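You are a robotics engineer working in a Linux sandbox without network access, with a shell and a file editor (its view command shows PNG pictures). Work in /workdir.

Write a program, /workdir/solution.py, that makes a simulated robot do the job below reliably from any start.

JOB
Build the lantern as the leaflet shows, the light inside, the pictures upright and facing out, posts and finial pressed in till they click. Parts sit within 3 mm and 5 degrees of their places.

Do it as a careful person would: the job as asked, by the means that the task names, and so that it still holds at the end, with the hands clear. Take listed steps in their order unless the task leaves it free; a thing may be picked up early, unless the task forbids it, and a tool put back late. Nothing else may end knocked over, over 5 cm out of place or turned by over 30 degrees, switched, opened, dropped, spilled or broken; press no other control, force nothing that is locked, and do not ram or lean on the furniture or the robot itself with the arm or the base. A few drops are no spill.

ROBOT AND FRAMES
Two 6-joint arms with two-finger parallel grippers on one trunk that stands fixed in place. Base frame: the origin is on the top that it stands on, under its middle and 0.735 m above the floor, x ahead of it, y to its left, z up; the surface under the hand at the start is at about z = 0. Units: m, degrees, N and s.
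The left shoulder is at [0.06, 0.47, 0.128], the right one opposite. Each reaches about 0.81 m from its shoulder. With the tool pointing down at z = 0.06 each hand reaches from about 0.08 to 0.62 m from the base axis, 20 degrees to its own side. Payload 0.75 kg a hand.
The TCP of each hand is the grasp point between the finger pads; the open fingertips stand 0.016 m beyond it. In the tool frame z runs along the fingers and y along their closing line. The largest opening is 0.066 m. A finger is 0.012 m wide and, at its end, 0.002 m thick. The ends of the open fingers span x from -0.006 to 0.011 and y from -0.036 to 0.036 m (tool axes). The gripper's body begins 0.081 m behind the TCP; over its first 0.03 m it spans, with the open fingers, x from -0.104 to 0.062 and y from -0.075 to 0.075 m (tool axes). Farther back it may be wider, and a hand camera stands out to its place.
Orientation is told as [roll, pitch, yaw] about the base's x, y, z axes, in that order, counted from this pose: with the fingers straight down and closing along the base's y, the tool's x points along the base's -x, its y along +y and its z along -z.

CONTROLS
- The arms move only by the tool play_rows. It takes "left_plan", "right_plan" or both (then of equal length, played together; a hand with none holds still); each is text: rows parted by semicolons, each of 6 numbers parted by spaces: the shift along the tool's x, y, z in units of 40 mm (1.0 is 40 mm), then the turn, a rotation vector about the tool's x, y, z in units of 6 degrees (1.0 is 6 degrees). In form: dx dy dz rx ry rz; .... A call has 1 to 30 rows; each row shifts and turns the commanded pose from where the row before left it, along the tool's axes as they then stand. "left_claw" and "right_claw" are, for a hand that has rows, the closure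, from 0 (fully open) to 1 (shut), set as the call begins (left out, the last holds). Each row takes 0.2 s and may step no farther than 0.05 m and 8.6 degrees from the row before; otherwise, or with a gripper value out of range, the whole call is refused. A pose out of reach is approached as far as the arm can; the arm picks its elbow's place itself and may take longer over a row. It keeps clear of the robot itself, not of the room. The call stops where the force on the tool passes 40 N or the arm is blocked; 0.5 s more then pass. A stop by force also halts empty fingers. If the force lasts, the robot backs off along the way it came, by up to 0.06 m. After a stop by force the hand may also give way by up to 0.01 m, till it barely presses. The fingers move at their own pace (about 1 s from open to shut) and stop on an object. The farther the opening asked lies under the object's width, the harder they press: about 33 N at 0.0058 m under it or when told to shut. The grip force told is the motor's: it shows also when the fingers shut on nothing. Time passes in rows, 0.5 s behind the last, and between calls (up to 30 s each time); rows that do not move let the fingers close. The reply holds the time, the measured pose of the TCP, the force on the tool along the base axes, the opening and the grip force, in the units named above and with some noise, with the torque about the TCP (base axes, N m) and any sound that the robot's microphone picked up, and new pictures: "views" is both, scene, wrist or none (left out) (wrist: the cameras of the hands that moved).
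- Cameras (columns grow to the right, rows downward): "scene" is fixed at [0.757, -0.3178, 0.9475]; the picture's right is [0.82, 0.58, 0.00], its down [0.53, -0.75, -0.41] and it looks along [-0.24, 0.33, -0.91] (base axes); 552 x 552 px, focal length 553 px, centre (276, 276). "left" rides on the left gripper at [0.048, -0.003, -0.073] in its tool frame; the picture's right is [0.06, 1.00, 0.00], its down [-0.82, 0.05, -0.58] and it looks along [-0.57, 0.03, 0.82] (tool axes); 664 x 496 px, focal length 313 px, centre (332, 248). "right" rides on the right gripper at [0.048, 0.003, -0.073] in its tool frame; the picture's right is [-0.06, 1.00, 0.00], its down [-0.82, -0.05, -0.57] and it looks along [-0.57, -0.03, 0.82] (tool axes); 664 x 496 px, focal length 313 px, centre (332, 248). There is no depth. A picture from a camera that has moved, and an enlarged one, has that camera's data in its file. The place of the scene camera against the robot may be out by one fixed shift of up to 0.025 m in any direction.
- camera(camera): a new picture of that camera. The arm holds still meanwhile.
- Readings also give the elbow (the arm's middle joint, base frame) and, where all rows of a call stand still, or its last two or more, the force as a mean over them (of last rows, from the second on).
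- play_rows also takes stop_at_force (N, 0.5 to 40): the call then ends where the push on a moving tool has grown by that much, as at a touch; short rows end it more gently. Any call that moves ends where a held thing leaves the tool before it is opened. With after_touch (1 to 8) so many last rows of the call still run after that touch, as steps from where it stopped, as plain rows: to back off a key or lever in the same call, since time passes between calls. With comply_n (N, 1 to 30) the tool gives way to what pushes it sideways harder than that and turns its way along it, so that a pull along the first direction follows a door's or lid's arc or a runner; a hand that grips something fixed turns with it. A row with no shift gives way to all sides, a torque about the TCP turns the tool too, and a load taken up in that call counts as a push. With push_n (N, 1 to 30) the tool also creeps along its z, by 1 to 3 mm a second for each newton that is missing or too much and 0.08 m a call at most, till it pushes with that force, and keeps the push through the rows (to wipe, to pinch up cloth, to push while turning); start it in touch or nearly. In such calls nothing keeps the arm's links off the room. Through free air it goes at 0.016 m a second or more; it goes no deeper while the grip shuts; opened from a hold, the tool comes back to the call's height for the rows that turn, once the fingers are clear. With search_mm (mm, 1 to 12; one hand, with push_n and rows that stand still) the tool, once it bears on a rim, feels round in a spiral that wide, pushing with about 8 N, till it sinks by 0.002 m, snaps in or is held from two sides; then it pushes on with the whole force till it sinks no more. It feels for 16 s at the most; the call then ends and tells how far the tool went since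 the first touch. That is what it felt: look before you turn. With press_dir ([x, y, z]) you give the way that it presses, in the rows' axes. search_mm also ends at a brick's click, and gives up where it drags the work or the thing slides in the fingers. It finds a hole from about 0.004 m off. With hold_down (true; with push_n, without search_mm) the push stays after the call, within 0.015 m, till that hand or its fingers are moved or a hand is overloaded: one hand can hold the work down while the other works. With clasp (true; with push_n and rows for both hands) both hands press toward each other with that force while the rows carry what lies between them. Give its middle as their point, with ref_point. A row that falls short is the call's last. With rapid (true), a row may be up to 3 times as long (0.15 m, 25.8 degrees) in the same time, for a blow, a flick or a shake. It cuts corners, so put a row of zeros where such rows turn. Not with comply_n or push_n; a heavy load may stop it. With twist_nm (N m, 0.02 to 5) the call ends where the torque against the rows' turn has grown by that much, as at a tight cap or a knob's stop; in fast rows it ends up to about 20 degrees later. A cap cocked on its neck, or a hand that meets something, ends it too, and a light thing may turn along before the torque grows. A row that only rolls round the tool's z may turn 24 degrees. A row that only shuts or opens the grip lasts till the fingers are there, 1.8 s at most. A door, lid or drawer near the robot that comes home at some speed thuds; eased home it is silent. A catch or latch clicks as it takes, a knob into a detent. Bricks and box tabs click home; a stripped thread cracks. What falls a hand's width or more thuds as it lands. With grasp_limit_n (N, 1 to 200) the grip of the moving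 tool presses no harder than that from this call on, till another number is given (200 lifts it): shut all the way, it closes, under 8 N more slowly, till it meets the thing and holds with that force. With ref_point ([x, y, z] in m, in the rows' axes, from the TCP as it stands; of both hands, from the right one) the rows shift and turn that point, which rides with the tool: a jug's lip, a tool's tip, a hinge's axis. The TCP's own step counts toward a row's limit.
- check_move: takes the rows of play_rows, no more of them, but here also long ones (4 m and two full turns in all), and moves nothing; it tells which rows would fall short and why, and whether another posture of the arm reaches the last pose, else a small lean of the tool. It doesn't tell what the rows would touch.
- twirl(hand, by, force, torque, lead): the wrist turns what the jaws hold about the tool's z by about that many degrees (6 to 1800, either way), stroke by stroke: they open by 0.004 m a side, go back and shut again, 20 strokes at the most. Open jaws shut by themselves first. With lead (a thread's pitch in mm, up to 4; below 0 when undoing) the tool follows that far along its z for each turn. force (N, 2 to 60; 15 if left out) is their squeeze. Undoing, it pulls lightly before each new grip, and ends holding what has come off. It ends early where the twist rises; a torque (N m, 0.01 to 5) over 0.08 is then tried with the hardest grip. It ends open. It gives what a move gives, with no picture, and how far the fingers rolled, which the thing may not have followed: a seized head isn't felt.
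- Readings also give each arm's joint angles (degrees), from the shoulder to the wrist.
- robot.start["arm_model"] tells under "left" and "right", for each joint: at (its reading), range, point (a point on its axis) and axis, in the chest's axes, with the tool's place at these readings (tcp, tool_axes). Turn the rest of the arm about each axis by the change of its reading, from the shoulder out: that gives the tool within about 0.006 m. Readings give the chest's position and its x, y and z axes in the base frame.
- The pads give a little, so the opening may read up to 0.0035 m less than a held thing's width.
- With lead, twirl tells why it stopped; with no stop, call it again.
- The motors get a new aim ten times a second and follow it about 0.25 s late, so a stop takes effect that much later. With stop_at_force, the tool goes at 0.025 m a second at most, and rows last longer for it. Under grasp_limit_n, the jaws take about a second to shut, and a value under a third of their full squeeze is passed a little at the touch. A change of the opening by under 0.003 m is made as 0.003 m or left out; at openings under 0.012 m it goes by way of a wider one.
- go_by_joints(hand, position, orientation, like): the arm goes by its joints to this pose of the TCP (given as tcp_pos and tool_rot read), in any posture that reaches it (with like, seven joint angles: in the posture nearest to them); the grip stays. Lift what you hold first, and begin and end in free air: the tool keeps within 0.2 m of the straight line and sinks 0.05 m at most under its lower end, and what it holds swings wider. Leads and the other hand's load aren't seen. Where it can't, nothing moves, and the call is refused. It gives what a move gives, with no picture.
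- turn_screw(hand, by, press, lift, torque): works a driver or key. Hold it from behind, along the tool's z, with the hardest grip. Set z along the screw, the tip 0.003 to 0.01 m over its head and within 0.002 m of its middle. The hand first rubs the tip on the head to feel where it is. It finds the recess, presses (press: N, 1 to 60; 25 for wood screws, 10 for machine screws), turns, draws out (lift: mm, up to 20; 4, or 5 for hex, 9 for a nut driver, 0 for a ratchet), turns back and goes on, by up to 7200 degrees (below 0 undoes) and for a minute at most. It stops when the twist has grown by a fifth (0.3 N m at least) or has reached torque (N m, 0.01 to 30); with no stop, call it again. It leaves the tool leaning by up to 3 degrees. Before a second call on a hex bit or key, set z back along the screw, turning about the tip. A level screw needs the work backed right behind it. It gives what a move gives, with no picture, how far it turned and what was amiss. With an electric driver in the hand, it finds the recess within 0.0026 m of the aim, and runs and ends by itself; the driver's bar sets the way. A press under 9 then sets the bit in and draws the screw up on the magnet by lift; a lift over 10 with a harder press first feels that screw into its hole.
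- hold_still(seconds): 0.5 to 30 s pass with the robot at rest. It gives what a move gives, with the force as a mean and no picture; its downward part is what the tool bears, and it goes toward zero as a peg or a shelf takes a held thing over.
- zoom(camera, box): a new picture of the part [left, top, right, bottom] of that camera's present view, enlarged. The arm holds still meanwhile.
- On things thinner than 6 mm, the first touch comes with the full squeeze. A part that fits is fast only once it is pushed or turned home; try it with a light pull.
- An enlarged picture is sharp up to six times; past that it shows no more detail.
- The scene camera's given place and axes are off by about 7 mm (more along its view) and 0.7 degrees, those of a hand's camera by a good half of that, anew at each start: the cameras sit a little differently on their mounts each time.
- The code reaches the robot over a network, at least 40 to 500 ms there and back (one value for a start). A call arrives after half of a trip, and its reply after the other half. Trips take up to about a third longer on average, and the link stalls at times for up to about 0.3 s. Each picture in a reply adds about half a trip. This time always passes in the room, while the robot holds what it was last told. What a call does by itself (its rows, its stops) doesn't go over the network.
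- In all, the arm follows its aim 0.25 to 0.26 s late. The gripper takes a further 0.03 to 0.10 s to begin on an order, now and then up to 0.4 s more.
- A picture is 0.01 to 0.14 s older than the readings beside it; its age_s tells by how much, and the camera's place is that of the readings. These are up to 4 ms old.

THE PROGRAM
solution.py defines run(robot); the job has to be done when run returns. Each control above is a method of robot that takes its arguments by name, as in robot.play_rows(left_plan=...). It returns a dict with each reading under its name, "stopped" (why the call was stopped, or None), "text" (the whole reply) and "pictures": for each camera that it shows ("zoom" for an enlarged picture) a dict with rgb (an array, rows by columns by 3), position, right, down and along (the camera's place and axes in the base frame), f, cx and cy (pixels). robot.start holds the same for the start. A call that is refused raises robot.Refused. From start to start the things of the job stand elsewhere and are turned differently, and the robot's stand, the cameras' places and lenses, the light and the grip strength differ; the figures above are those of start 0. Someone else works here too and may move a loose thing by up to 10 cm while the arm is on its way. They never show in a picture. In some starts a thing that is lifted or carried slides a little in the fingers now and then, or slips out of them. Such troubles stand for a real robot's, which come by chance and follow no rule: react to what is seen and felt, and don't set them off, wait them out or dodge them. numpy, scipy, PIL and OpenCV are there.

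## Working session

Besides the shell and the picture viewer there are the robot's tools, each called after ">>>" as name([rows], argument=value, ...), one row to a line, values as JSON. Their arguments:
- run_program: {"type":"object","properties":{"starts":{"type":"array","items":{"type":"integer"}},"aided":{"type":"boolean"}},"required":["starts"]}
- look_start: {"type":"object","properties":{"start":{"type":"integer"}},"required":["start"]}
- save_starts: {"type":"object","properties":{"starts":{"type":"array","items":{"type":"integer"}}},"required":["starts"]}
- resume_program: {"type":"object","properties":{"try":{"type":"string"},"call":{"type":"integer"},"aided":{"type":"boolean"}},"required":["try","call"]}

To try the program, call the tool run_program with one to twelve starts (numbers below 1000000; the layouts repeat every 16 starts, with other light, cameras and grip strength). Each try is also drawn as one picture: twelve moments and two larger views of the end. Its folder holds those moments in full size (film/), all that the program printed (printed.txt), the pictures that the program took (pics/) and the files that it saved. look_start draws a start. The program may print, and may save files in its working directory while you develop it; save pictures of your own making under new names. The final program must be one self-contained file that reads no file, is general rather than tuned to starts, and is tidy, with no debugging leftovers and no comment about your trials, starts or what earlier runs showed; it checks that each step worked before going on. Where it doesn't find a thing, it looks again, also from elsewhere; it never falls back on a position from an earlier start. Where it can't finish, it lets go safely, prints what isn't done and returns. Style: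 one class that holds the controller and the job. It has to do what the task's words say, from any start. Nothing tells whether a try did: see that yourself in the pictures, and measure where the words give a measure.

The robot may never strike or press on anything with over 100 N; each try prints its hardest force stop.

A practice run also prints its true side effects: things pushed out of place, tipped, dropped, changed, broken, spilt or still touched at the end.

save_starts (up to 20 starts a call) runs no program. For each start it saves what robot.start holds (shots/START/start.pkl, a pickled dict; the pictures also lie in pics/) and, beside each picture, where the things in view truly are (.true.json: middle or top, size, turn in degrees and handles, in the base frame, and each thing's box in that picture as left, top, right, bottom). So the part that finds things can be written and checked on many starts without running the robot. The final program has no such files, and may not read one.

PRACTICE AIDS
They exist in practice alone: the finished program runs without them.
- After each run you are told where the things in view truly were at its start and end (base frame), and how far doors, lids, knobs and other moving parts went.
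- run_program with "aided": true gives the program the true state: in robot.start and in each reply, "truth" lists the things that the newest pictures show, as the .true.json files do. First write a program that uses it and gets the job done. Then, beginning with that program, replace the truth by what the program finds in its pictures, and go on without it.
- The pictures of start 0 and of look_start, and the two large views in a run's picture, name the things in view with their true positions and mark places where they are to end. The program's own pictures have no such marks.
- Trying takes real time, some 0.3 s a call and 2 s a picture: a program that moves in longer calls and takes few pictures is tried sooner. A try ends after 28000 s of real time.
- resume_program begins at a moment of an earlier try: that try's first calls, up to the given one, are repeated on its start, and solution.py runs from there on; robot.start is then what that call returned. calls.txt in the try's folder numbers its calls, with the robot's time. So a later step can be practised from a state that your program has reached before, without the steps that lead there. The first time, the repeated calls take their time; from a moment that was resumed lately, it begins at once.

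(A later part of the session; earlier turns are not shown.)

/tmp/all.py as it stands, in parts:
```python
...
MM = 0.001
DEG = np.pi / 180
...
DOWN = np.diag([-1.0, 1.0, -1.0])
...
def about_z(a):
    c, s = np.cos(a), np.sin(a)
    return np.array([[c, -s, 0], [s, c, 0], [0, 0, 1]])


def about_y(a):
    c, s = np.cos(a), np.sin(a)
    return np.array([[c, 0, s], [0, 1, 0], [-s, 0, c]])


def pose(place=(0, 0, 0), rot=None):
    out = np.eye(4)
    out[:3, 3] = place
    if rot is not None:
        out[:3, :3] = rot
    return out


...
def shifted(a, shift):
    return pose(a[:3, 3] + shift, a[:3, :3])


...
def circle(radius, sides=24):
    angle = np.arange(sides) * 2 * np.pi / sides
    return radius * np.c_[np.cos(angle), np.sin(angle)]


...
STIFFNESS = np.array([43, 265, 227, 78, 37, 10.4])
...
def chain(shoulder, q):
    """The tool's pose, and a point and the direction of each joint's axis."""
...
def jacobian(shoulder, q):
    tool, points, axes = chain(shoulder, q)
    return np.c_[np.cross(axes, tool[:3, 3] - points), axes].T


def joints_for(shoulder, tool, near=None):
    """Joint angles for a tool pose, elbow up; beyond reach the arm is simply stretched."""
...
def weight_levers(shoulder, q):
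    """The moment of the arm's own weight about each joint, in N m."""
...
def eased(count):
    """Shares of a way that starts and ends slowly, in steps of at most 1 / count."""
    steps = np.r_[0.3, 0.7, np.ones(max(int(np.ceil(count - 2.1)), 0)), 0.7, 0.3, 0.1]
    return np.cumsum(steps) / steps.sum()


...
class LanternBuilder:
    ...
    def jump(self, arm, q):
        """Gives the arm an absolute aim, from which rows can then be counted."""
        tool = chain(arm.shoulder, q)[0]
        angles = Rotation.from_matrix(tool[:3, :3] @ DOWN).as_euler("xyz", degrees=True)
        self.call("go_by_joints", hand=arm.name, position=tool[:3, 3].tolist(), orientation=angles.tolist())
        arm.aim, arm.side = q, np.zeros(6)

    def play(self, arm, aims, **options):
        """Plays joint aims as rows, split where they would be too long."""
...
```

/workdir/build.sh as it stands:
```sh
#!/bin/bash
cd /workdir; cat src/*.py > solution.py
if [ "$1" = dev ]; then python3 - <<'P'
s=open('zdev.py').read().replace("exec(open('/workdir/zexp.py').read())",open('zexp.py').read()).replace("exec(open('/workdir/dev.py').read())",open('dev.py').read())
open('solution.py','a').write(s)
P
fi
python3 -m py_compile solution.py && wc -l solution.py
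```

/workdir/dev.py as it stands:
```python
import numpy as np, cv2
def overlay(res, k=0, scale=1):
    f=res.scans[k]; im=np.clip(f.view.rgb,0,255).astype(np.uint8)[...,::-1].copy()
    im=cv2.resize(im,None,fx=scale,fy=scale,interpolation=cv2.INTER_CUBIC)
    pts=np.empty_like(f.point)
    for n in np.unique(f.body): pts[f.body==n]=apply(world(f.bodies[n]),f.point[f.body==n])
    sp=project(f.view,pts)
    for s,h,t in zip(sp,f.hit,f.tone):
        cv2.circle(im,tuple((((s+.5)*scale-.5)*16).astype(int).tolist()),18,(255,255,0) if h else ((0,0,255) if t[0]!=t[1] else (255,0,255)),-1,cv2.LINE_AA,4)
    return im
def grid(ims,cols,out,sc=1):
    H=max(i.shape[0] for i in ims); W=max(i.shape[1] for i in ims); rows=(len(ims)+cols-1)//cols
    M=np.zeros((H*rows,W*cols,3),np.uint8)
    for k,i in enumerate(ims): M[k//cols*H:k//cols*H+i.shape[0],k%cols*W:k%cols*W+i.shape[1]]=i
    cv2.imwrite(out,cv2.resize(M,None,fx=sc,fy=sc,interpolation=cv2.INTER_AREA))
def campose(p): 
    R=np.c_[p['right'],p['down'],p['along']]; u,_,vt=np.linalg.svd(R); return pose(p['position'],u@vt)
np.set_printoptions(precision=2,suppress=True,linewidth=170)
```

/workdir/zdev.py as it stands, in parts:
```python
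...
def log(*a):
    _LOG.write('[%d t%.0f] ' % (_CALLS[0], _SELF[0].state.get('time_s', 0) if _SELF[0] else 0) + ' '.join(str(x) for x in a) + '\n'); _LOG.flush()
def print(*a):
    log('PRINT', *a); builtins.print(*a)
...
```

```bash
cd /workdir && cat > t12.py <<'E'
exec(open('off.py').read())
ims=[]
for r in ('017_start0','017_start5'):
  sh,D=pickle.load(open('runs/%s/D.pkl'%r,'rb'))
  tag=np.array([d[0] for d in D]); A=np.array([d[2] for d in D]); Q=np.array([d[3] for d in D]); dq=np.diff(Q,axis=0,prepend=Q[:1])
  T=np.array([chain(sh,a)[0] for a in A]); half=len(D)//2
  def score(A2):
    out=[]
    for j in range(6):
        v=[]
        for sl in (slice(1,half),slice(half+1,None)):
            for s in (1,-1):
                m=np.isin(tag[sl],('step','ramp'))&(s*dq[sl,j]>.12*DEG); x=(A2-Q)[sl][m,j]; v+=list(x-np.median(x))
        out.append(np.std(v)/DEG)
    return np.array(out)
  print('plain',score(A))
  for g in (.0005,.001,.002):
    print(g,score(np.array([joints_for(sh,pose(np.round(t[:3,3]/g)*g,t[:3,:3]),a) for t,a in zip(T,A)])))
  # residual of wrist joints against the fractional position
  for j in (3,4):
    e=(A-Q)[1:half,j]; 
    for ax in range(3):
        im=np.full((260,260,3),255,np.uint8)
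        for x,y in zip(T[1:half,ax,3]/MM%1,e-e.mean()): cv2.circle(im,(int(x*260),int(130-y/DEG*150)),2,(0,0,0),-1)
        cv2.rectangle(im,(0,0),(259,259),(200,200,200)); ims.append(im)
grid(ims,6,'v/a.png')
E
python3 t12.py
```

```text
plain [0.14 0.29 0.29 0.26 0.23 0.28]
0.0005 [0.14 0.29 0.29 0.25 0.23 0.28]
0.001 [0.14 0.29 0.29 0.27 0.24 0.29]
0.002 [0.15 0.31 0.33 0.26 0.27 0.29]
plain [0.12 0.24 0.25 0.21 0.21 0.27]
0.0005 [0.12 0.24 0.27 0.21 0.22 0.27]
0.001 [0.13 0.23 0.26 0.2  0.22 0.27]
0.002 [0.15 0.26 0.31 0.22 0.24 0.29]
```

```bash
cd /workdir && cat > t12.py <<'E'
exec(open('off.py').read())
ALL=[]
for r in ('017_start0','017_start5'):
  sh,D=pickle.load(open('runs/%s/D.pkl'%r,'rb'))
  tag=np.array([d[0] for d in D]); A=np.array([d[2] for d in D]); Q=np.array([d[3] for d in D])
  for k in np.flatnonzero(tag=='pre'):
    sl=np.arange(k+8,k+17); e=(A-Q)[sl]; e=e-e.mean(0)
    C=np.array([jacobian(sh,Q[i])@x for i,x in zip(sl,e)]); R=chain(sh,Q[k])[0][:3,:3]
    C=np.c_[C[:,:3]@R/MM,C[:,3:]@R/DEG]; ALL+=list(C)
    print(r,k,'joint sd',e.std(0)/DEG,'tool-frame sd',C.std(0))
    if r[-1]=='5' and k<80: print(C)
ALL=np.array(ALL); print(np.corrcoef(ALL.T))
E
python3 t12.py; sed -n 40,50p runs/017_start5/calls.txt; ls runs/017_start5
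```

```text
017_start0 56 joint sd [0.08 0.05 0.09 0.24 0.07 0.2 ] tool-frame sd [0.57 0.63 0.32 0.08 0.11 0.14]
017_start0 73 joint sd [0.08 0.11 0.14 0.21 0.13 0.23] tool-frame sd [0.58 0.39 0.73 0.09 0.12 0.15]
017_start0 158 joint sd [0.05 0.1  0.16 0.15 0.09 0.1 ] tool-frame sd [0.38 0.44 0.58 0.08 0.12 0.12]
017_start0 175 joint sd [0.08 0.13 0.27 0.12 0.26 0.15] tool-frame sd [0.71 0.65 1.29 0.24 0.14 0.14]
017_start5 56 joint sd [0.1  0.06 0.17 0.24 0.12 0.3 ] tool-frame sd [0.86 0.63 0.34 0.09 0.11 0.09]
[[-0.24 -0.17  0.03 -0.03  0.    0.09]
 [ 0.69 -0.41  0.22 -0.04 -0.04  0.02]
 [ 0.66 -1.16 -0.02 -0.04  0.03 -0.08]
 [ 0.98  0.74 -0.06 -0.21  0.11  0.04]
 [ 1.12  0.5   0.41  0.01  0.01 -0.11]
 [-0.46  0.66  0.01  0.08  0.11 -0.11]
 [-0.29  0.49  0.06  0.08  0.12  0.11]
 [-0.9   0.03  0.34  0.09 -0.07  0.1 ]
 [-1.52 -0.71 -0.85  0.05 -0.26 -0.08]]
017_start5 73 joint sd [0.07 0.1  0.19 0.2  0.2  0.22] tool-frame sd [1.02 0.5  0.65 0.11 0.19 0.17]
[[-1.03  0.82 -0.24  0.01 -0.18 -0.18]
 [-1.48  0.15 -0.9   0.15 -0.17  0.02]
 [-0.33  0.17 -0.    0.01 -0.03  0.18]
 [ 0.4   0.32 -0.18 -0.07 -0.18  0.17]
 [ 1.97  0.03  1.58 -0.19  0.29  0.16]
 [-0.19 -0.21  0.12 -0.14  0.06 -0.08]
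 [ 0.03 -0.15 -0.55  0.14 -0.19  0.04]
 [ 1.26 -1.15  0.14  0.03  0.31  0.06]
 [-0.62 -0.05  0.18  0.08  0.11 -0.35]]
017_start5 158 joint sd [0.07 0.09 0.19 0.11 0.17 0.14] tool-frame sd [0.47 0.77 0.39 0.17 0.11 0.16]
017_start5 175 joint sd [0.11 0.08 0.12 0.15 0.11 0.09] tool-frame sd [0.41 0.44 0.54 0.11 0.14 0.11]
[[ 1.    0.15  0.49 -0.47  0.47  0.3 ]
 [ 0.15  1.    0.4  -0.38  0.22  0.1 ]
 [ 0.49  0.4   1.   -0.49  0.46  0.24]
 [-0.47 -0.38 -0.49  1.   -0.23 -0.27]
 [ 0.47  0.22  0.46 -0.23  1.   -0.08]
 [ 0.3   0.1   0.24 -0.27 -0.08  1.  ]]
40 48.3 s play_rows
41 49.4 s play_rows
42 50.4 s play_rows
43 51.4 s play_rows
44 52.4 s play_rows
45 53.4 s play_rows
46 54.3 s play_rows
47 55.3 s play_rows
48 56.5 s play_rows
49 59.1 s hold_still
50 60.1 s play_rows
D.pkl
arms.pkl
calls.txt
film
film.png
log.txt
pics
printed.txt
solution.py
```

```bash
cd /workdir && cat > zexp.py <<'E'
RESUME=('017_start5',5)
def main(self):
    pass
E
cat > zexp.py <<'E'
RESUME=None
def main(self):
    D=[]; rng=np.random.default_rng(1)
    arm=self.arms[1]
    self.jump(arm, joints_for(arm.shoulder, shifted(arm.read, Z * 0.015)))
    def rec(tag): D.append((tag,self.state['time_s'],arm.aim.copy(),arm.q.copy(),np.r_[arm.force,self.state['right_wrist_torque']],np.array(self.state['right_joint angles']),arm.read))
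    q0=joints_for(arm.shoulder,pose((.5,-.1,.2),about_z(50*DEG)@about_y(-45*DEG)@DOWN))
    self.play(arm,arm.q+np.outer(eased(15),q0-arm.q)); rec('go')
    for k in range(8): self.play(arm,[q0]); rec('same')
    for k in range(8):
        self.play(arm,[q0-2*DEG]*2); rec('A'); self.play(arm,[q0-DEG,q0-.3*DEG,q0]); rec('B')
    for k in range(8):
        self.play(arm,[q0-rng.uniform(1.5,3,6)*DEG]*2); rec('A2'); self.play(arm,[q0-DEG,q0-.3*DEG,q0]); rec('B2')
    for k in range(40):
        self.play(arm,[q0+np.eye(6)[4]*k*.04*DEG]); rec('r4')
    q1=arm.aim
    for k in range(40):
        self.play(arm,[q1+np.eye(6)[0]*k*.03*DEG]); rec('r0')
    pickle.dump((arm.shoulder,D),open('D.pkl','wb'))
E
./build.sh dev
```

```text
1588 solution.py
```

>>> run_program(starts=[5])

```text
start 5: the program ran to its end; ended at 114 s after 122 calls; force stops 0; side effects: none; picture: runs/018_start5/film.png
truly, at the start (base frame, m): light puck middle [0.333, -0.216, 0.028], turned -173.0 degrees; picture panel middle [0.557, 0.008, 0.051], turned 90.0 degrees; picture panel middle [0.557, 0.11, 0.051], turned 90.0 degrees; picture panel middle [0.472, 0.008, 0.051], turned 90.0 degrees; picture panel middle [0.472, 0.11, 0.051], turned 90.0 degrees; lantern roof middle [0.38, -0.315, 0.03], turned 90.0 degrees; corner post middle [0.555, -0.245, 0.061], turned 90.0 degrees; corner post middle [0.555, -0.315, 0.061], turned 90.0 degrees; corner post middle [0.477, -0.245, 0.061], turned 90.0 degrees; corner post middle [0.477, -0.315, 0.061], turned 90.0 degrees; finial middle [0.322, 0.038, 0.02], turned 127.0 degrees; leaflet middle [0.174, -0.099, 0.133], turned 89.0 degrees; lantern base middle [0.47, -0.12, 0.02], turned 90.0 degrees; lantern kit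 board middle [0.47, -0.12, 0.013], turned 90.0 degrees
truly, at the end (base frame, m): picture panel middle [0.557, 0.008, 0.051], turned 90.0 degrees; picture panel middle [0.557, 0.11, 0.051], turned 90.0 degrees; picture panel middle [0.472, 0.008, 0.051], turned 90.0 degrees; picture panel middle [0.472, 0.11, 0.051], turned 90.0 degrees; lantern roof middle [0.38, -0.315, 0.03], turned 90.0 degrees; corner post middle [0.555, -0.245, 0.061], turned 90.0 degrees; corner post middle [0.555, -0.315, 0.061], turned 90.0 degrees; corner post middle [0.477, -0.245, 0.061], turned 90.0 degrees; corner post middle [0.477, -0.315, 0.061], turned 90.0 degrees; finial middle [0.322, 0.038, 0.02], turned 127.0 degrees; lantern base middle [0.47, -0.12, 0.02], turned 90.0 degrees; lantern kit board middle [0.47, -0.12, 0.013], turned 90.0 degrees; leaflet middle [0.174, -0.099, 0.133], turned 89.0 degrees
real 87 s, cpu 1 s
```

```bash
cd /workdir && cat > t12.py <<'E'
exec(open('off.py').read())
sh,D=pickle.load(open('runs/018_start5/D.pkl','rb'))
for tag,t,a,q,w,ja,rd in D:
    if tag[0]!='A': print(tag,ja[[0,1,3,4,5,6]],(rd[:3,3]*1000).round(1),w[:3])
E
python3 t12.py
```

```text
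go [ 37.2  16.9  84.8  15.8  36.2 -22.1] [496.6 -98.1 193.1] [-1.   1.1  3.2]
same [ 37.2  16.9  84.8  15.8  36.2 -22.1] [496.6 -98.2 192.7] [-1.6  0.6  3.1]
same [ 37.2  17.   84.8  15.8  36.2 -22.1] [496.8 -98.2 192.3] [-1.3  1.1  2.6]
same [ 37.2  17.   84.9  15.8  36.2 -22.1] [496.8 -98.3 192.1] [-1.3  0.7  3.4]
same [ 37.2  17.   84.9  15.8  36.2 -22.1] [496.8 -98.3 191.9] [-1.3  1.3  2.6]
same [ 37.2  17.   84.9  15.8  36.2 -22.1] [497.  -98.4 191.8] [-1.7  0.2  2.7]
same [ 37.2  17.   84.9  15.8  36.2 -22.1] [497.  -98.5 191.6] [-2.   0.8  3.2]
same [ 37.2  17.   84.9  15.9  36.2 -22.1] [497.1 -98.5 191.4] [-2.2 -0.1  2.6]
same [ 37.2  17.   84.9  15.9  36.2 -22.1] [496.9 -98.5 191.1] [-2.7 -1.1  2.5]
B [ 36.7  16.8  85.   15.5  35.7 -22.5] [ 501.1 -102.7  193.9] [1.2 0.1 3.2]
B [ 36.6  16.8  85.2  15.8  35.7 -22.8] [ 500.6 -103.   192.2] [-1.8 -3.5  1.1]
B [ 36.5  16.8  85.   16.   35.8 -23. ] [ 501.7 -103.6  193.3] [2.6 0.4 3.4]
B [ 36.5  16.8  85.   16.   35.5 -22.9] [ 502.3 -103.6  193.8] [1.4 0.1 3.4]
B [ 36.6  17.2  84.2  15.2  36.  -22.2] [ 503.7 -101.9  194.7] [2.3 0.5 4. ]
B [ 36.5  16.8  85.2  15.7  35.4 -22.8] [ 501.9 -103.5  192.4] [1.9 0.6 5. ]
B [ 36.5  17.1  84.5  15.6  35.9 -22.6] [ 503.2 -103.   193.5] [-0.5 -1.8  1.8]
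B [ 36.4  16.9  84.9  15.9  35.9 -23. ] [ 502.6 -104.1  193.4] [1.7 0.4 4.5]
B2 [ 36.6  17.   85.   16.1  35.6 -22.6] [ 501.5 -102.   192.4] [2.  1.8 4.8]
B2 [ 36.3  17.1  84.8  16.1  35.9 -23.2] [ 502.9 -103.8  192.1] [-1.7 -2.9  1.3]
B2 [ 36.4  16.7  85.4  16.3  35.5 -22.9] [ 501.1 -103.9  192.2] [1.6 0.8 4.8]
B2 [ 36.3  16.8  85.   16.3  35.7 -23.5] [ 502.9 -104.3  194. ] [ 1.2 -0.2  3. ]
B2 [ 36.4  17.   84.9  16.2  35.7 -23.2] [ 502.6 -102.7  192.5] [1.4 0.1 3.7]
B2 [ 36.4  17.   84.5  15.8  36.1 -22.9] [ 503.  -103.2  194.6] [2.1 0.  3.2]
B2 [ 36.4  17.1  84.8  16.1  35.7 -23.2] [ 503.3 -103.3  192.7] [1.  0.3 3.7]
B2 [ 36.6  16.8  85.2  15.7  35.5 -22.5] [ 501.3 -103.   192.4] [1.9 0.4 4. ]
r4 [ 36.6  16.8  85.2  15.7  35.5 -22.4] [ 501.1 -103.   192. ] [ 1.5 -0.1  4.2]
r4 [ 36.6  16.9  85.2  16.1  35.8 -22.7] [ 500.1 -102.5  191.3] [-2.5 -0.5  3. ]
r4 [ 36.6  16.9  85.2  16.1  35.8 -22.7] [ 500.  -102.5  190.6] [-1.9 -1.   1.5]
r4 [ 36.6  16.9  85.2  16.1  35.8 -22.7] [ 499.9 -102.5  190.5] [-1.8 -0.9  2.2]
r4 [ 36.6  17.   85.3  16.1  35.8 -22.7] [ 499.8 -102.5  190.3] [-2.9 -0.6  2.1]
r4 [ 36.6  17.   85.3  16.1  35.8 -22.7] [ 499.8 -102.4  190.1] [-1.8 -1.2  2. ]
r4 [ 36.6  17.   85.3  16.2  35.8 -22.8] [ 499.6 -102.3  190.2] [1.5 2.  3.4]
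r4 [ 36.6  17.   85.3  16.2  35.8 -22.8] [ 499.6 -102.3  189.9] [1.2 1.1 2.6]
r4 [ 36.7  17.1  85.3  16.2  36.4 -22.8] [ 498.3 -102.6  187.2] [-6.6 -6.2 -1.5]
r4 [ 36.7  17.1  85.3  16.2  36.4 -22.8] [ 498.3 -102.5  187.3] [-7.2 -5.9 -1.7]
r4 [ 36.7  17.1  85.3  16.2  36.4 -22.8] [ 498.3 -102.5  187.3] [-4.4 -4.8 -0.1]
r4 [ 36.7  17.1  85.3  16.2  36.4 -22.8] [ 498.3 -102.5  187.2] [-3.9 -4.1 -0.6]
r4 [ 36.7  17.1  85.2  16.2  36.4 -22.8] [ 498.4 -102.4  187.2] [-3.4 -2.6  0.4]
r4 [ 36.7  17.1  85.2  16.2  36.4 -22.8] [ 498.4 -102.4  187.1] [-3.7 -4.3 -0.1]
r4 [ 36.7  17.2  85.2  16.2  36.4 -22.8] [ 498.4 -102.4  187.1] [1.4 1.6 2.4]
r4 [ 36.7  17.2  85.2  16.2  36.6 -22.8] [ 497.8 -102.8  186.6] [-5.2 -3.8 -0.7]
r4 [ 36.7  17.2  85.2  16.1  36.6 -22.8] [ 497.9 -102.9  186.5] [-4.2 -4.7 -1.2]
r4 [ 36.7  17.2  85.2  16.1  36.6 -22.8] [ 497.9 -102.8  186.5] [-6.  -4.7 -0.4]
r4 [ 36.7  17.2  85.2  16.1  36.6 -22.8] [ 497.9 -102.8  186.4] [-5.  -3.  -1.3]
r4 [ 36.7  17.2  85.2  16.   36.6 -22.6] [ 498.1 -103.   186.3] [-1.5 -3.1  0.4]
r4 [ 36.7  17.2  85.2  16.   36.6 -22.6] [ 498.1 -102.9  186.2] [-2.1 -3.2  0.2]
r4 [ 36.7  17.2  85.2  15.9  36.6 -22.6] [ 498.1 -102.9  186.2] [-2.4 -3.4 -1.2]
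r4 [ 36.7  17.2  85.2  15.9  36.6 -22.6] [ 498.  -102.9  186.2] [-2.  -3.5 -0.2]
r4 [ 36.7  17.2  85.2  15.9  36.6 -22.6] [ 498.  -102.8  186.1] [-2.3 -3.4 -0.7]
r4 [ 36.7  17.2  85.2  15.9  36.6 -22.6] [ 498.1 -102.8  186.1] [ 2.8 -0.1  2.8]
r4 [ 36.7  17.2  85.2  15.9  36.6 -22.6] [ 498.2 -102.6  186. ] [2.7 0.8 2.8]
r4 [ 36.7  17.2  85.2  15.9  36.6 -22.6] [ 498.2 -102.6  185.9] [2.  0.3 2.2]
r4 [ 36.7  17.2  85.2  15.6  37.4 -22.1] [ 496.1 -104.   183.8] [-8.7 -7.  -2.2]
r4 [ 36.7  17.3  85.2  15.6  37.4 -22.1] [ 496.  -104.   183.8] [-4.8 -4.6 -1.4]
r4 [ 36.7  17.3  85.2  15.6  37.4 -22.1] [ 496.  -103.9  183.9] [-4.2 -4.  -1.5]
r4 [ 36.7  17.3  85.2  15.6  37.5 -22.1] [ 496.1 -103.9  183.9] [-4.5 -3.7 -0.1]
r4 [ 36.7  17.3  85.2  15.6  37.5 -22.1] [ 496.1 -103.8  183.9] [-4.  -3.7 -1.3]
r4 [ 36.7  17.3  85.1  15.6  37.5 -22.1] [ 496.1 -103.8  184. ] [-4.7 -3.  -0.2]
r4 [ 36.7  17.3  85.1  15.6  37.5 -22. ] [ 496.2 -103.8  183.9] [-6.4 -4.9 -2.6]
r4 [ 36.8  17.3  85.1  15.6  37.5 -22. ] [ 496.2 -103.7  184. ] [-5.4 -6.2 -1. ]
r4 [ 36.8  17.3  85.1  15.6  37.5 -22. ] [ 496.2 -103.6  184. ] [-0.7 -1.   0.6]
r4 [ 36.8  17.3  85.1  15.6  37.5 -22. ] [ 496.2 -103.6  184. ] [-1.6 -1.8  0. ]
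r4 [ 36.8  17.3  85.1  16.4  37.9 -22.6] [ 494.1 -102.3  183.6] [-6.5 -3.8 -1.7]
r4 [ 36.8  17.3  85.1  16.5  37.9 -22.6] [ 494.1 -102.2  183.7] [-6.7 -4.6 -1.6]
r4 [ 36.8  17.3  85.   16.5  37.9 -22.6] [ 494.2 -102.1  183.8] [-6.7 -4.6 -2.1]
r0 [ 36.8  17.3  85.   16.5  37.9 -22.6] [ 494.2 -102.1  183.8] [-6.2 -3.1 -1.9]
r0 [ 36.8  17.3  85.   16.5  37.9 -22.6] [ 494.3 -102.   183.9] [-6.  -4.7 -0.1]
r0 [ 36.8  17.3  85.   16.5  37.9 -22.6] [ 494.3 -102.   183.9] [-3.  -1.8  0.3]
r0 [ 36.8  17.4  85.   16.5  37.9 -22.6] [ 494.3 -102.   183.9] [-2.8 -3.6  0.4]
r0 [ 36.8  17.4  85.   16.5  37.8 -22.6] [ 494.5 -101.8  184. ] [-0.5 -1.3  1.3]
r0 [ 36.8  17.4  85.   16.5  37.8 -22.6] [ 494.4 -101.8  183.9] [ 0.4 -1.7  1.5]
r0 [ 36.8  17.4  85.   16.4  37.8 -22.6] [ 494.4 -101.8  183.8] [ 1.  -0.7  1.1]
r0 [ 36.8  17.4  85.   16.4  37.8 -22.6] [ 494.5 -102.   183.8] [-0.2 -0.6  2. ]
r0 [ 36.8  17.4  85.   16.4  37.8 -22.6] [ 494.5 -102.   183.7] [-1.2 -1.2 -0.3]
r0 [ 36.8  17.4  85.   16.4  37.8 -22.6] [ 494.4 -102.   183.7] [-1.8 -1.7  0.1]
r0 [ 36.8  17.4  85.   16.4  37.8 -22.6] [ 494.4 -102.   183.7] [-1.  -2.6 -0.5]
r0 [ 36.8  17.4  85.   16.4  37.8 -22.8] [ 494.4 -101.9  183.6] [3.  1.5 3.2]
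r0 [ 36.8  17.4  85.   16.4  37.8 -22.9] [ 494.2 -101.8  183.5] [ 0.  -1.2  0.6]
r0 [ 36.8  17.4  85.   16.4  37.8 -22.9] [ 494.1 -101.7  183.5] [ 0.6 -0.4  1.3]
r0 [ 36.9  17.4  85.   16.4  37.8 -22.9] [ 494.1 -101.6  183.4] [ 0.  -0.8 -0.6]
r0 [ 36.9  17.4  85.   16.4  37.8 -22.9] [ 493.6 -101.1  183.4] [ 1.8 -0.4  0.9]
r0 [ 36.9  17.4  85.   16.4  37.7 -22.9] [ 493.5 -100.6  183.5] [ 2.7 -0.2  2.9]
r0 [ 37.   17.4  85.   16.3  37.7 -22.9] [ 493.3 -100.1  183.3] [ 1.2 -0.9  0.3]
r0 [ 37.   17.4  85.   16.3  37.7 -22.9] [ 493.2 -100.   183.3] [ 0.9 -0.5 -0.4]
r0 [ 37.2  17.4  85.1  16.2  37.7 -22.8] [492.  -99.2 183.1] [6.  2.4 1.7]
r0 [ 37.2  17.4  85.1  16.2  37.7 -22.8] [491.9 -99.2 183. ] [3.2 1.1 1.1]
r0 [ 37.2  17.4  85.1  16.2  37.7 -22.8] [491.8 -99.1 182.9] [2.7 1.  1.3]
r0 [ 37.2  17.4  85.1  16.2  37.7 -22.8] [491.8 -99.1 182.8] [3.2 1.6 2.5]
r0 [ 37.4  17.4  85.1  16.   37.6 -22.5] [491.4 -98.2 182.7] [6.8 1.7 2.2]
r0 [ 37.4  17.4  85.1  16.   37.6 -22.5] [491.3 -98.2 182.6] [6.  2.4 2.8]
r0 [ 37.4  17.4  85.2  16.   37.6 -22.5] [491.2 -98.2 182.5] [6.3 2.3 2.9]
r0 [ 37.4  17.4  85.2  16.   37.6 -22.5] [491.1 -98.2 182.3] [5.4 2.6 2.1]
r0 [ 37.5  17.4  85.2  15.8  37.6 -22.2] [490.6 -97.8 182.4] [ 0.8 -1.   0.3]
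r0 [ 37.5  17.4  85.2  15.8  37.6 -22.2] [490.5 -97.8 182.3] [2.9 0.6 0.7]
r0 [ 37.5  17.4  85.2  16.5  37.6 -22.8] [489.4 -96.4 182.8] [3.1 3.5 1.5]
r0 [ 37.5  17.4  85.2  16.6  37.5 -22.9] [489.5 -96.3 182.9] [5.9 4.2 3. ]
r0 [ 37.5  17.4  85.2  16.6  37.5 -22.9] [489.5 -96.3 182.7] [3.5 1.6 0.7]
r0 [ 37.5  17.4  85.3  16.6  37.5 -22.9] [489.4 -96.3 182.7] [ 2.4  0.9 -0.1]
r0 [ 37.6  17.4  85.3  16.5  37.5 -22.9] [489.2 -96.2 182.6] [5.9 3.5 1.6]
r0 [ 37.6  17.4  85.3  16.5  37.5 -22.9] [489.1 -96.2 182.5] [6.2 3.4 1.9]
r0 [ 37.6  17.4  85.3  16.5  37.5 -22.9] [489.  -96.2 182.4] [6.2 3.3 1.5]
r0 [ 37.6  17.4  85.3  16.5  37.5 -22.9] [488.9 -96.1 182.3] [6.2 2.6 1. ]
r0 [ 37.7  17.4  85.3  16.3  37.5 -22.7] [488.3 -95.3 182.1] [3.9 2.  0.8]
r0 [ 37.8  17.4  85.4  16.3  37.5 -22.7] [488.2 -95.3 182.1] [ 4.1  1.7 -0.3]
r0 [ 37.8  17.3  85.4  16.3  37.5 -22.7] [488.1 -95.2 182. ] [7.  3.9 2.2]
```

```bash
cd /workdir && cat > t12.py <<'E'
exec(open('off.py').read())
sh,D=pickle.load(open('runs/018_start5/D.pkl','rb'))
for tag,t,a,q,w,ja,rd in D:
    J=jacobian(sh,q); off=-(J.T@w+weight_levers(sh,q)*.75)/STIFFNESS
    if tag[0]!='A': print(tag,'T',w[3:],'tau',-J.T@w,'true aim - mine',(q+off-a)/DEG)
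E
python3 t12.py | sed -n '1,17p;26,66p'
```

```text
go T [-0.13  0.1   0.  ] tau [-0.85  1.68  1.19 -0.23  0.18  0.  ] true aim - mine [-0.8  -0.31 -0.16 -0.14  0.11  0.32]
same T [-0.09  0.08 -0.07] tau [-0.79  1.72  1.02 -0.25  0.1  -0.05] true aim - mine [-0.72 -0.26 -0.24 -0.21  0.08  0.05]
same T [-0.08  0.08 -0.03] tau [-0.93  1.4   0.93 -0.26  0.11 -0.03] true aim - mine [-0.93 -0.28 -0.25 -0.18  0.03  0.14]
same T [-0.08  0.08 -0.02] tau [-0.77  1.87  1.22 -0.24  0.18 -0.02] true aim - mine [-0.72 -0.18 -0.13 -0.15  0.12  0.14]
same T [-0.11  0.09 -0.09] tau [-0.96  1.37  0.92 -0.27  0.11 -0.06] true aim - mine [-0.97 -0.28 -0.18 -0.15 -0.03 -0.11]
same T [-0.05  0.09  0.  ] tau [-0.72  1.52  0.8  -0.23  0.01 -0.03] true aim - mine [-0.64 -0.2  -0.31 -0.32 -0.07  0.36]
same T [-0.09  0.11 -0.02] tau [-1.07  1.76  1.   -0.3   0.03 -0.03] true aim - mine [-1.12 -0.15 -0.22 -0.35 -0.07  0.28]
same T [-0.06  0.03 -0.04] tau [-0.73  1.54  0.68 -0.19 -0.04 -0.02] true aim - mine [-0.68 -0.18 -0.3  -0.25 -0.2   0.34]
same T [-0.06  0.07 -0.03] tau [-0.49  1.52  0.4  -0.15 -0.21 -0.03] true aim - mine [-0.34 -0.2  -0.28 -0.21 -0.54  0.25]
B T [-0.08 -0.19  0.05] tau [0.35 1.87 1.69 0.15 0.69 0.17] true aim - mine [ 0.26 -0.36  0.08 -0.21  0.46  0.86]
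B T [ 0.08 -0.16  0.05] tau [ 0.83  1.03 -0.08  0.22 -0.14  0.08] true aim - mine [ 0.88 -0.49 -0.19 -0.02 -0.8   0.22]
B T [-0.23  0.07  0.11] tau [0.67 1.6  1.74 0.18 0.63 0.15] true aim - mine [ 0.51 -0.35  0.07  0.12  0.51  0.33]
B T [-0.04 -0.11  0.01] tau [0.46 1.94 1.77 0.07 0.71 0.08] true aim - mine [ 0.19 -0.33  0.19  0.19  0.28 -0.1 ]
B T [-0.06 -0.2   0.07] tau [0.55 2.28 2.28 0.15 0.98 0.18] true aim - mine [ 0.49  0.16 -0.57 -0.56  1.22  1.31]
B T [-0.2   0.06  0.09] tau [0.34 2.58 2.37 0.05 0.77 0.12] true aim - mine [ 0.15 -0.13  0.44 -0.23  0.33  0.43]
B T [ 0.07 -0.16  0.02] tau [0.59 1.3  0.64 0.13 0.23 0.07] true aim - mine [ 0.39 -0.14 -0.66 -0.07  0.04  0.11]
B T [-0.12 -0.1   0.11] tau [0.34 2.48 2.27 0.1  0.83 0.19] true aim - mine [-0.03 -0.09  0.08  0.03  0.88  0.59]
r4 T [-0.05  0.06  0.11] tau [ 0.48  2.25  1.96 -0.    0.65  0.07] true aim - mine [ 0.4  -0.23  0.46 -0.11  0.08  0.32]
r4 T [ 0.02 -0.06 -0.15] tau [-0.55  1.92  0.87 -0.21  0.1  -0.08] true aim - mine [-0.97 -0.21  0.04  0.04 -0.36 -0.69]
r4 T [ 0.02 -0.11 -0.1 ] tau [-0.16  1.09  0.3  -0.04 -0.01 -0.02] true aim - mine [-0.44 -0.38  0.01  0.2  -0.69 -0.39]
r4 T [ 0.02 -0.08 -0.08] tau [-0.19  1.46  0.61 -0.08  0.07 -0.02] true aim - mine [-0.46 -0.27  0.02  0.08 -0.48 -0.3 ]
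r4 T [ 0.03 -0.05 -0.11] tau [-0.69  1.43  0.4  -0.21 -0.1  -0.07] true aim - mine [-1.13 -0.28  0.02 -0.01 -0.82 -0.54]
r4 T [ 0.01 -0.07 -0.1 ] tau [-0.03  1.34  0.47 -0.05  0.02 -0.04] true aim - mine [-0.24 -0.28  0.05  0.11 -0.71 -0.39]
r4 T [-0.09  0.08 -0.05] tau [-0.28  1.68  1.84 -0.19  0.66 -0.04] true aim - mine [-0.58 -0.22  0.39  0.18  0.3  -0.54]
r4 T [-0.05  0.12 -0.01] tau [-0.03  1.26  1.32 -0.15  0.44 -0.05] true aim - mine [-0.26 -0.3   0.3   0.23 -0.13 -0.62]
r4 T [ 0.11 -0.12  0.05] tau [ 0.24 -0.16 -2.37  0.23 -1.34  0.05] true aim - mine [ 0.1  -0.42 -0.71  0.57 -2.26 -0.14]
r4 T [ 0.07 -0.09  0.03] tau [-0.09 -0.31 -2.56  0.18 -1.48  0.04] true aim - mine [-0.34 -0.45 -0.79  0.51 -2.49 -0.18]
r4 T [0.02 0.01 0.06] tau [ 0.43  0.33 -1.38  0.18 -0.92  0.03] true aim - mine [ 0.35 -0.31 -0.49  0.51 -1.68 -0.23]
r4 T [ 0.01 -0.01  0.1 ] tau [ 0.26  0.   -1.41  0.19 -0.88  0.07] true aim - mine [ 0.14 -0.38 -0.49  0.52 -1.66  0.  ]
r4 T [0.02 0.01 0.09] tau [-0.2   0.49 -0.73  0.02 -0.61  0.05] true aim - mine [-0.48 -0.24 -0.35  0.39 -1.27 -0.11]
r4 T [-0.05 -0.02  0.07] tau [ 0.45  0.26 -1.22  0.25 -0.81  0.08] true aim - mine [ 0.39 -0.29 -0.46  0.57 -1.64  0.06]
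r4 T [-0.15  0.1   0.09] tau [-0.28  1.08  1.29 -0.07  0.41  0.08] true aim - mine [-0.58 -0.11  0.17  0.34  0.2   0.03]
r4 T [ 0.09 -0.08 -0.04] tau [-0.21  0.1  -1.54  0.03 -0.93 -0.03] true aim - mine [-0.47 -0.36 -0.48  0.26 -1.75 -0.42]
r4 T [ 0.07 -0.09  0.02] tau [ 0.5  -0.21 -1.7   0.23 -0.91  0.03] true aim - mine [ 0.46 -0.43 -0.5   0.37 -1.79 -0.15]
r4 T [ 0.03 -0.06  0.  ] tau [-0.15  0.28 -1.71  0.1  -1.12  0.02] true aim - mine [-0.38 -0.31 -0.52  0.26 -2.14 -0.2 ]
r4 T [ 0.07 -0.05  0.03] tau [-0.55 -0.32 -1.7  -0.   -0.99  0.02] true aim - mine [-0.92 -0.44 -0.51  0.2  -2.   -0.21]
r4 T [-0.04  0.01  0.05] tau [ 0.76  0.37 -0.51  0.23 -0.38  0.05] true aim - mine [ 0.82 -0.25 -0.29  0.18 -0.99  0.19]
r4 T [-0.01  0.05  0.08] tau [ 0.55  0.28 -0.72  0.17 -0.52  0.04] true aim - mine [ 0.56 -0.25 -0.35  0.12 -1.27  0.13]
r4 T [ 0.04 -0.1   0.01] tau [ 0.6  -0.35 -1.24  0.24 -0.59  0.04] true aim - mine [ 0.62 -0.39 -0.48  0.18 -1.41  0.17]
r4 T [ 0.06 -0.13  0.03] tau [ 0.77  0.24 -0.73  0.25 -0.38  0.06] true aim - mine [ 0.86 -0.28 -0.33  0.18 -1.13  0.3 ]
r4 T [ 0.03 -0.06  0.05] tau [ 0.59 -0.11 -1.05  0.23 -0.56  0.06] true aim - mine [ 0.64 -0.34 -0.41  0.16 -1.46  0.26]
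r4 T [-0.11  0.11  0.13] tau [0.94 1.32 1.5  0.15 0.57 0.08] true aim - mine [ 1.08 -0.05  0.31  0.2   0.1   0.32]
r4 T [-0.05  0.08  0.13] tau [0.51 1.35 1.65 0.02 0.66 0.07] true aim - mine [ 0.53  0.04  0.2  -0.    0.35  0.38]
r4 T [-0.1   0.14  0.14] tau [0.46 0.98 1.14 0.05 0.38 0.07] true aim - mine [ 0.47 -0.04  0.09  0.03 -0.14  0.36]
r4 T [ 0.09 -0.15  0.05] tau [-0.18 -0.45 -3.14  0.23 -1.79  0.08] true aim - mine [-0.43 -0.4  -0.87  0.12 -2.75  0.53]
r4 T [ 0.02 -0.1   0.06] tau [ 0.19 -0.34 -1.91  0.24 -1.06  0.09] true aim - mine [ 0.07 -0.39 -0.54  0.13 -1.67  0.59]
r4 T [ 0.02 -0.12 -0.02] tau [ 0.23 -0.42 -1.75  0.22 -0.91  0.04] true aim - mine [ 0.13 -0.4  -0.53  0.09 -1.47  0.35]
r4 T [-0.01 -0.06  0.04] tau [-0.07  0.31 -1.24  0.13 -0.85  0.07] true aim - mine [-0.28 -0.22 -0.43  0.03 -1.4   0.49]
r4 T [-0.05 -0.04  0.02] tau [ 0.13 -0.43 -1.7   0.21 -0.96  0.06] true aim - mine [ 0.   -0.37 -0.56  0.08 -1.6   0.46]
r4 T [ 0.02 -0.09  0.03] tau [-0.44  0.28 -1.19  0.04 -0.81  0.06] true aim - mine [-0.76 -0.22 -0.44 -0.05 -1.4   0.49]
r4 T [ 0.05 -0.09  0.01] tau [-0.22 -0.93 -2.72  0.17 -1.44  0.03] true aim - mine [-0.44 -0.48 -0.82 -0.08 -2.46  0.52]
r4 T [ 0.07 -0.12  0.04] tau [ 0.69  0.02 -2.    0.32 -1.14  0.06] true aim - mine [ 0.78 -0.27 -0.67  0.01 -2.02  0.71]
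r4 T [ 0.   -0.01  0.01] tau [ 0.17  0.41  0.01  0.04 -0.08  0.01] true aim - mine [ 0.1  -0.17 -0.18 -0.2  -0.41  0.45]
r4 T [-0.02 -0.05  0.  ] tau [ 0.2   0.16 -0.47  0.12 -0.31  0.03] true aim - mine [ 0.14 -0.22 -0.3  -0.15 -0.8   0.57]
r4 T [ 0.08 -0.1  -0.1 ] tau [-0.64 -0.42 -2.19 -0.01 -1.23 -0.05] true aim - mine [-0.95 -0.33 -0.77  0.56 -1.84 -0.45]
r4 T [ 0.03 -0.07 -0.09] tau [-0.38 -0.38 -2.33  0.07 -1.35 -0.04] true aim - mine [-0.59 -0.31 -0.84  0.6  -2.04 -0.36]
r4 T [ 0.04 -0.1  -0.07] tau [-0.4  -0.64 -2.51  0.11 -1.39 -0.02] true aim - mine [-0.61 -0.35 -0.94  0.61 -2.11 -0.19]
r0 T [ 0.02 -0.06 -0.08] tau [-0.86 -0.64 -2.2  -0.03 -1.24 -0.04] true aim - mine [-1.22 -0.35 -0.86  0.52 -1.89 -0.3 ]
```

```bash
cd /workdir && cat > zexp.py <<'E'
RESUME=None
def main(self):
    D=[]; rng=np.random.default_rng(1)
    arm=self.arms[1]
    self.jump(arm, joints_for(arm.shoulder, shifted(arm.read, Z * 0.015)))
    def rec(tag): D.append((tag,self.state['time_s'],arm.aim.copy(),arm.q.copy(),np.r_[arm.force,self.state['right_wrist_torque']],np.array(self.state['right_joint angles']),arm.read))
    q0=joints_for(arm.shoulder,pose((.5,-.1,.2),about_z(50*DEG)@about_y(-45*DEG)@DOWN))
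    self.play(arm,arm.q+np.outer(eased(15),q0-arm.q)); rec('go')
    for k in range(8):
        self.jump(arm,q0-2*DEG); rec('A'); self.jump(arm,q0); rec('B')
    for k in range(25):
        self.jump(arm,q0+np.eye(6)[4]*k*.06*DEG); rec('r4')
    q1=arm.aim
    for k in range(25):
        self.jump(arm,q1+np.eye(6)[0]*k*.05*DEG); rec('r0')
    log(self.state['text'])
    pickle.dump((arm.shoulder,D),open('D.pkl','wb'))
E
./build.sh dev
```

```text
1586 solution.py
```

>>> run_program(starts=[5])

```text
start 5: the program ran to its end; ended at 58 s after 68 calls; force stops 0; side effects: none; picture: runs/019_start5/film.png
truly, at the start (base frame, m): light puck middle [0.333, -0.216, 0.028], turned -173.0 degrees; picture panel middle [0.557, 0.008, 0.051], turned 90.0 degrees; picture panel middle [0.557, 0.11, 0.051], turned 90.0 degrees; picture panel middle [0.472, 0.008, 0.051], turned 90.0 degrees; picture panel middle [0.472, 0.11, 0.051], turned 90.0 degrees; lantern roof middle [0.38, -0.315, 0.03], turned 90.0 degrees; corner post middle [0.555, -0.245, 0.061], turned 90.0 degrees; corner post middle [0.555, -0.315, 0.061], turned 90.0 degrees; corner post middle [0.477, -0.245, 0.061], turned 90.0 degrees; corner post middle [0.477, -0.315, 0.061], turned 90.0 degrees; finial middle [0.322, 0.038, 0.02], turned 127.0 degrees; leaflet middle [0.174, -0.099, 0.133], turned 89.0 degrees; lantern base middle [0.47, -0.12, 0.02], turned 90.0 degrees; lantern kit board middle [0.47, -0.12, 0.013], turned 90.0 degrees
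truly, at the end (base frame, m): picture panel middle [0.557, 0.008, 0.051], turned 90.0 degrees; picture panel middle [0.557, 0.11, 0.051], turned 90.0 degrees; picture panel middle [0.472, 0.008, 0.051], turned 90.0 degrees; picture panel middle [0.472, 0.11, 0.051], turned 90.0 degrees; lantern roof middle [0.38, -0.315, 0.03], turned 90.0 degrees; corner post middle [0.555, -0.245, 0.061], turned 90.0 degrees; corner post middle [0.555, -0.315, 0.061], turned 90.0 degrees; corner post middle [0.477, -0.245, 0.061], turned 90.0 degrees; corner post middle [0.477, -0.315, 0.061], turned 90.0 degrees; finial middle [0.322, 0.038, 0.02], turned 127.0 degrees; lantern base middle [0.47, -0.12, 0.02], turned 90.0 degrees; lantern kit board middle [0.47, -0.12, 0.013], turned 90.0 degrees; leaflet middle [0.174, -0.099, 0.133], turned 89.0 degrees
real 42 s, cpu 1 s
```

```bash
cd /workdir && cat > t12.py <<'E'
exec(open('off.py').read())
sh,D=pickle.load(open('runs/019_start5/D.pkl','rb'))
for tag,t,a,q,w,ja,rd in D:
    if tag[0]!='A': print(tag,t,ja[[0,1,3,4,5,6]],(rd[:3,3]*1000).round(1),w[:3])
E
python3 t12.py; head -5 runs/019_start5/log.txt | cut -c1-300
```

```text
go 5.1 [ 37.2  16.9  84.7  15.8  36.2 -22. ] [496.8 -97.8 194. ] [0.4 2.  4.2]
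B 6.7 [ 36.7  17.   84.5  15.6  36.  -22.8] [ 501.7 -101.2  195. ] [1.2 1.1 2.7]
B 8.4 [ 36.7  16.9  84.6  15.6  35.9 -23. ] [ 501.5 -101.4  194.6] [0.3 0.7 2.2]
B 10.1 [ 36.7  16.7  84.9  15.6  35.7 -23. ] [ 500.7 -101.8  195. ] [0.9 1.1 4.3]
B 11.7 [ 36.7  16.9  84.5  15.8  36.1 -22.8] [ 501.2 -101.5  195.4] [1.3 0.6 3.7]
B 13.4 [ 36.6  16.7  84.8  15.9  35.8 -23.2] [ 501.2 -102.4  195.2] [2.  0.9 3.5]
B 15.1 [ 36.8  16.8  84.7  15.2  35.8 -22.2] [ 501.3 -101.7  195.1] [ 1.8 -0.6  4.1]
B 16.7 [ 36.7  16.9  84.8  15.9  35.5 -22.9] [ 501.7 -101.4  194.7] [ 0.6 -0.5  3.2]
B 18.4 [ 36.7  16.9  84.7  15.9  35.9 -22.7] [ 501.3 -101.7  194.9] [0.6 1.5 4.3]
r4 19.2 [ 36.7  16.9  84.9  16.1  36.  -22.7] [ 500.5 -101.9  192.9] [3.1 1.4 3.6]
r4 20.0 [ 36.7  16.9  84.9  16.1  36.  -22.7] [ 500.4 -101.9  192.6] [ 2.6 -0.5  4.5]
r4 20.8 [ 36.7  16.9  85.   16.1  36.  -22.7] [ 500.3 -101.8  192.4] [1.2 0.7 4.8]
r4 21.6 [ 36.7  16.9  85.   16.1  36.  -22.7] [ 500.2 -101.8  192.2] [1.9 0.5 3.8]
r4 22.4 [ 36.7  17.   85.   16.1  35.9 -22.7] [ 500.2 -101.8  192. ] [3.1 1.3 4.1]
r4 23.2 [ 36.7  17.   85.   16.1  35.9 -22.7] [ 500.  -101.7  191.7] [2.4 1.4 3.5]
r4 24.0 [ 36.7  17.   85.   16.1  36.2 -22.7] [ 499.2 -102.   190.6] [-3.2 -2.5  0.6]
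r4 24.8 [ 36.7  17.   85.   16.1  36.2 -22.7] [ 499.1 -102.   190.4] [ 1.  -0.7  2.2]
r4 25.6 [ 36.7  17.   85.1  16.1  36.2 -22.7] [ 499.1 -102.   190.2] [ 0.  -0.6  2.8]
r4 26.4 [ 36.7  17.   85.1  16.1  36.2 -22.7] [ 499.  -102.1  190.1] [1.7 0.3 3.1]
r4 27.1 [ 36.7  17.   85.1  16.1  36.2 -22.7] [ 498.9 -102.1  189.9] [ 2.7 -0.5  2.3]
r4 27.9 [ 36.7  17.   85.1  16.1  36.2 -22.7] [ 498.9 -102.1  189.7] [2.7 1.2 3.1]
r4 28.7 [ 36.7  17.   85.1  16.   36.7 -22.6] [ 497.6 -102.5  188.6] [-3.2 -3.8  1.3]
r4 29.5 [ 36.7  17.   85.1  16.   36.7 -22.6] [ 497.6 -102.6  188.5] [-0.9 -1.   0.8]
r4 30.3 [ 36.7  17.   85.1  16.   36.7 -22.6] [ 497.5 -102.5  188.3] [ 0.1 -0.9  2. ]
r4 31.1 [ 36.7  17.   85.1  15.9  36.7 -22.6] [ 497.6 -102.7  188.2] [-3.1 -2.2  0.5]
r4 31.9 [ 36.7  17.   85.1  15.9  36.7 -22.6] [ 497.6 -102.7  188.1] [-2.3 -2.4 -0.3]
r4 32.7 [ 36.7  17.1  85.2  15.9  36.7 -22.6] [ 497.6 -102.9  187.9] [3.2 0.4 2.6]
r4 33.5 [ 36.7  17.1  85.2  15.9  36.7 -22.6] [ 497.6 -102.9  187.8] [2.8 0.9 2. ]
r4 34.3 [ 36.7  17.1  85.2  15.9  36.7 -22.6] [ 497.5 -102.9  187.6] [3.2 0.5 1.5]
r4 35.1 [ 36.7  17.1  85.2  15.8  36.7 -22.6] [ 497.4 -102.9  187.4] [3.3 1.  3. ]
r4 35.9 [ 36.7  17.1  85.2  15.8  36.7 -22.6] [ 497.3 -102.6  187.1] [3.2 0.9 3.1]
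r4 36.7 [ 36.7  17.1  85.2  15.8  37.4 -22.4] [ 495.6 -103.6  185.5] [-5.5 -5.4 -0.9]
r4 37.5 [ 36.7  17.1  85.2  15.8  37.4 -22.4] [ 495.6 -103.5  185.5] [-4.9 -3.9 -1.5]
r4 38.2 [ 36.8  17.1  85.2  15.8  37.4 -22.4] [ 495.6 -103.5  185.5] [-5.6 -5.6 -1.2]
r0 39.0 [ 36.8  17.1  85.2  15.7  37.4 -22.4] [ 495.7 -103.5  185.5] [-5.9 -4.1 -0.8]
r0 39.8 [ 36.8  17.1  85.2  15.7  37.4 -22.4] [ 495.7 -103.4  185.5] [-4.8 -4.2 -1.7]
r0 40.6 [ 36.8  17.1  85.2  15.6  37.4 -22.2] [ 495.8 -103.6  185.3] [-3.  -3.9  0.1]
r0 41.4 [ 36.8  17.1  85.2  15.6  37.4 -22.2] [ 495.8 -103.5  185.3] [-1.6 -1.8 -0.1]
r0 42.2 [ 36.8  17.1  85.2  15.5  37.4 -22.1] [ 495.8 -103.6  185.2] [0.4 1.3 2.4]
r0 43.0 [ 36.8  17.1  85.2  15.5  37.4 -22.1] [ 495.8 -103.6  185.1] [0.6 0.6 2.1]
r0 43.8 [ 36.9  17.1  85.2  15.5  37.4 -22.1] [ 494.9 -102.4  185. ] [-0.2 -0.8  2. ]
r0 44.6 [ 36.9  17.1  85.2  15.5  37.4 -22.1] [ 494.8 -102.4  185. ] [ 0.6 -1.2  1.8]
r0 45.4 [ 37.   17.1  85.2  15.5  37.4 -22.1] [ 494.6 -101.9  185. ] [2.1 1.3 2.5]
r0 46.2 [ 37.1  17.1  85.2  15.4  37.3 -22.1] [ 494.2 -101.4  184.9] [ 1.5 -0.3  2.3]
r0 47.1 [ 37.1  17.2  85.2  15.4  37.3 -22.1] [ 494.  -101.3  184.8] [ 1.2 -0.4  0.8]
r0 47.9 [ 37.2  17.2  85.2  15.3  37.3 -22.1] [ 493.4 -100.6  184.7] [2.3 0.1 2. ]
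r0 48.7 [ 37.2  17.2  85.2  16.1  37.5 -22.5] [492.  -99.4 184.8] [-2.8 -1.9  0. ]
r0 49.5 [ 37.2  17.2  85.2  16.1  37.5 -22.5] [491.9 -99.3 184.7] [-2.6 -2.2  0.6]
r0 50.3 [ 37.2  17.2  85.2  16.1  37.5 -22.5] [491.9 -99.3 184.7] [-2.5 -2.4  0.1]
r0 51.1 [ 37.2  17.2  85.2  16.1  37.5 -22.6] [491.9 -99.2 184.7] [-2.8 -3.7 -0.4]
r0 51.9 [ 37.2  17.2  85.2  16.1  37.5 -22.6] [491.9 -99.1 184.7] [-3.4 -4.2 -1. ]
r0 52.7 [ 37.3  17.2  85.2  16.1  37.5 -22.5] [491.8 -98.6 184.6] [ 0.7 -1.   0.7]
r0 53.5 [ 37.4  17.2  85.2  15.9  37.5 -22.6] [491.4 -98.3 184.4] [-0.2 -1.9 -0.2]
r0 54.2 [ 37.4  17.2  85.2  15.9  37.5 -22.5] [491.3 -98.2 184.4] [-3.4 -4.5 -1.1]
r0 55.1 [ 37.6  17.2  85.2  15.7  37.5 -22.2] [490.1 -97.  184.2] [-0.4 -2.  -0.4]
r0 55.9 [ 37.6  17.2  85.2  15.7  37.5 -22.2] [490.1 -96.9 184.2] [-0.6 -2.2  0.7]
r0 56.6 [ 37.6  17.2  85.2  15.7  37.5 -22.2] [490.  -96.8 184.2] [-4.5 -4.7 -1.3]
r0 57.4 [ 37.7  17.2  85.2  15.7  37.5 -22.2] [489.6 -96.7 184.3] [ 0.8  0.  -0.4]
r0 58.2 [ 37.7  17.2  85.2  15.7  37.5 -22.2] [489.2 -96.3 184.2] [-0.4 -0.9  0.6]
[68 t58] time_s: 58.2
left_tcp_pos: [0.3649, 0.6666, 0.2124]
left_tool_rot: [-0.6, 1.5, 0.2]
left_contact_force: [-0.3, -0.1, -0.1]
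left_wrist_torque: [-0.01, -0.02, -0.06]
```

```bash
cd /workdir && cat > zexp.py <<'E'
RESUME=None
def main(self):
    D=[]; rng=np.random.default_rng(1)
    arm=self.arms[1]
    self.jump(arm, joints_for(arm.shoulder, shifted(arm.read, Z * 0.015)))
    def rec(tag): D.append((tag,self.state['time_s'],arm.aim.copy(),arm.q.copy(),np.r_[arm.force,self.state['right_wrist_torque']],np.array(self.state['right_joint angles']),arm.read))
    q0=joints_for(arm.shoulder,pose((.5,-.1,.2),about_z(50*DEG)@about_y(-45*DEG)@DOWN))
    self.play(arm,arm.q+np.outer(eased(15),q0-arm.q)); rec('go')
    for k in range(50):
        self.play(arm,[q0+np.eye(6)[5]*k*.07*DEG]); rec('r5')
    q0=joints_for(arm.shoulder,pose((.35,-.47,.2),DOWN))
    self.play(arm,arm.q+np.outer(eased(20),q0-arm.q)); rec('go')
    for k in range(40):
        self.play(arm,[q0+np.eye(6)[5]*k*.07*DEG]); rec('d5')
    q0=arm.aim
    for k in range(40):
        self.play(arm,[q0+np.eye(6)[4]*k*.07*DEG]); rec('d4')
    pickle.dump((arm.shoulder,D),open('D.pkl','wb'))
E
./build.sh dev
```

```text
1587 solution.py
```

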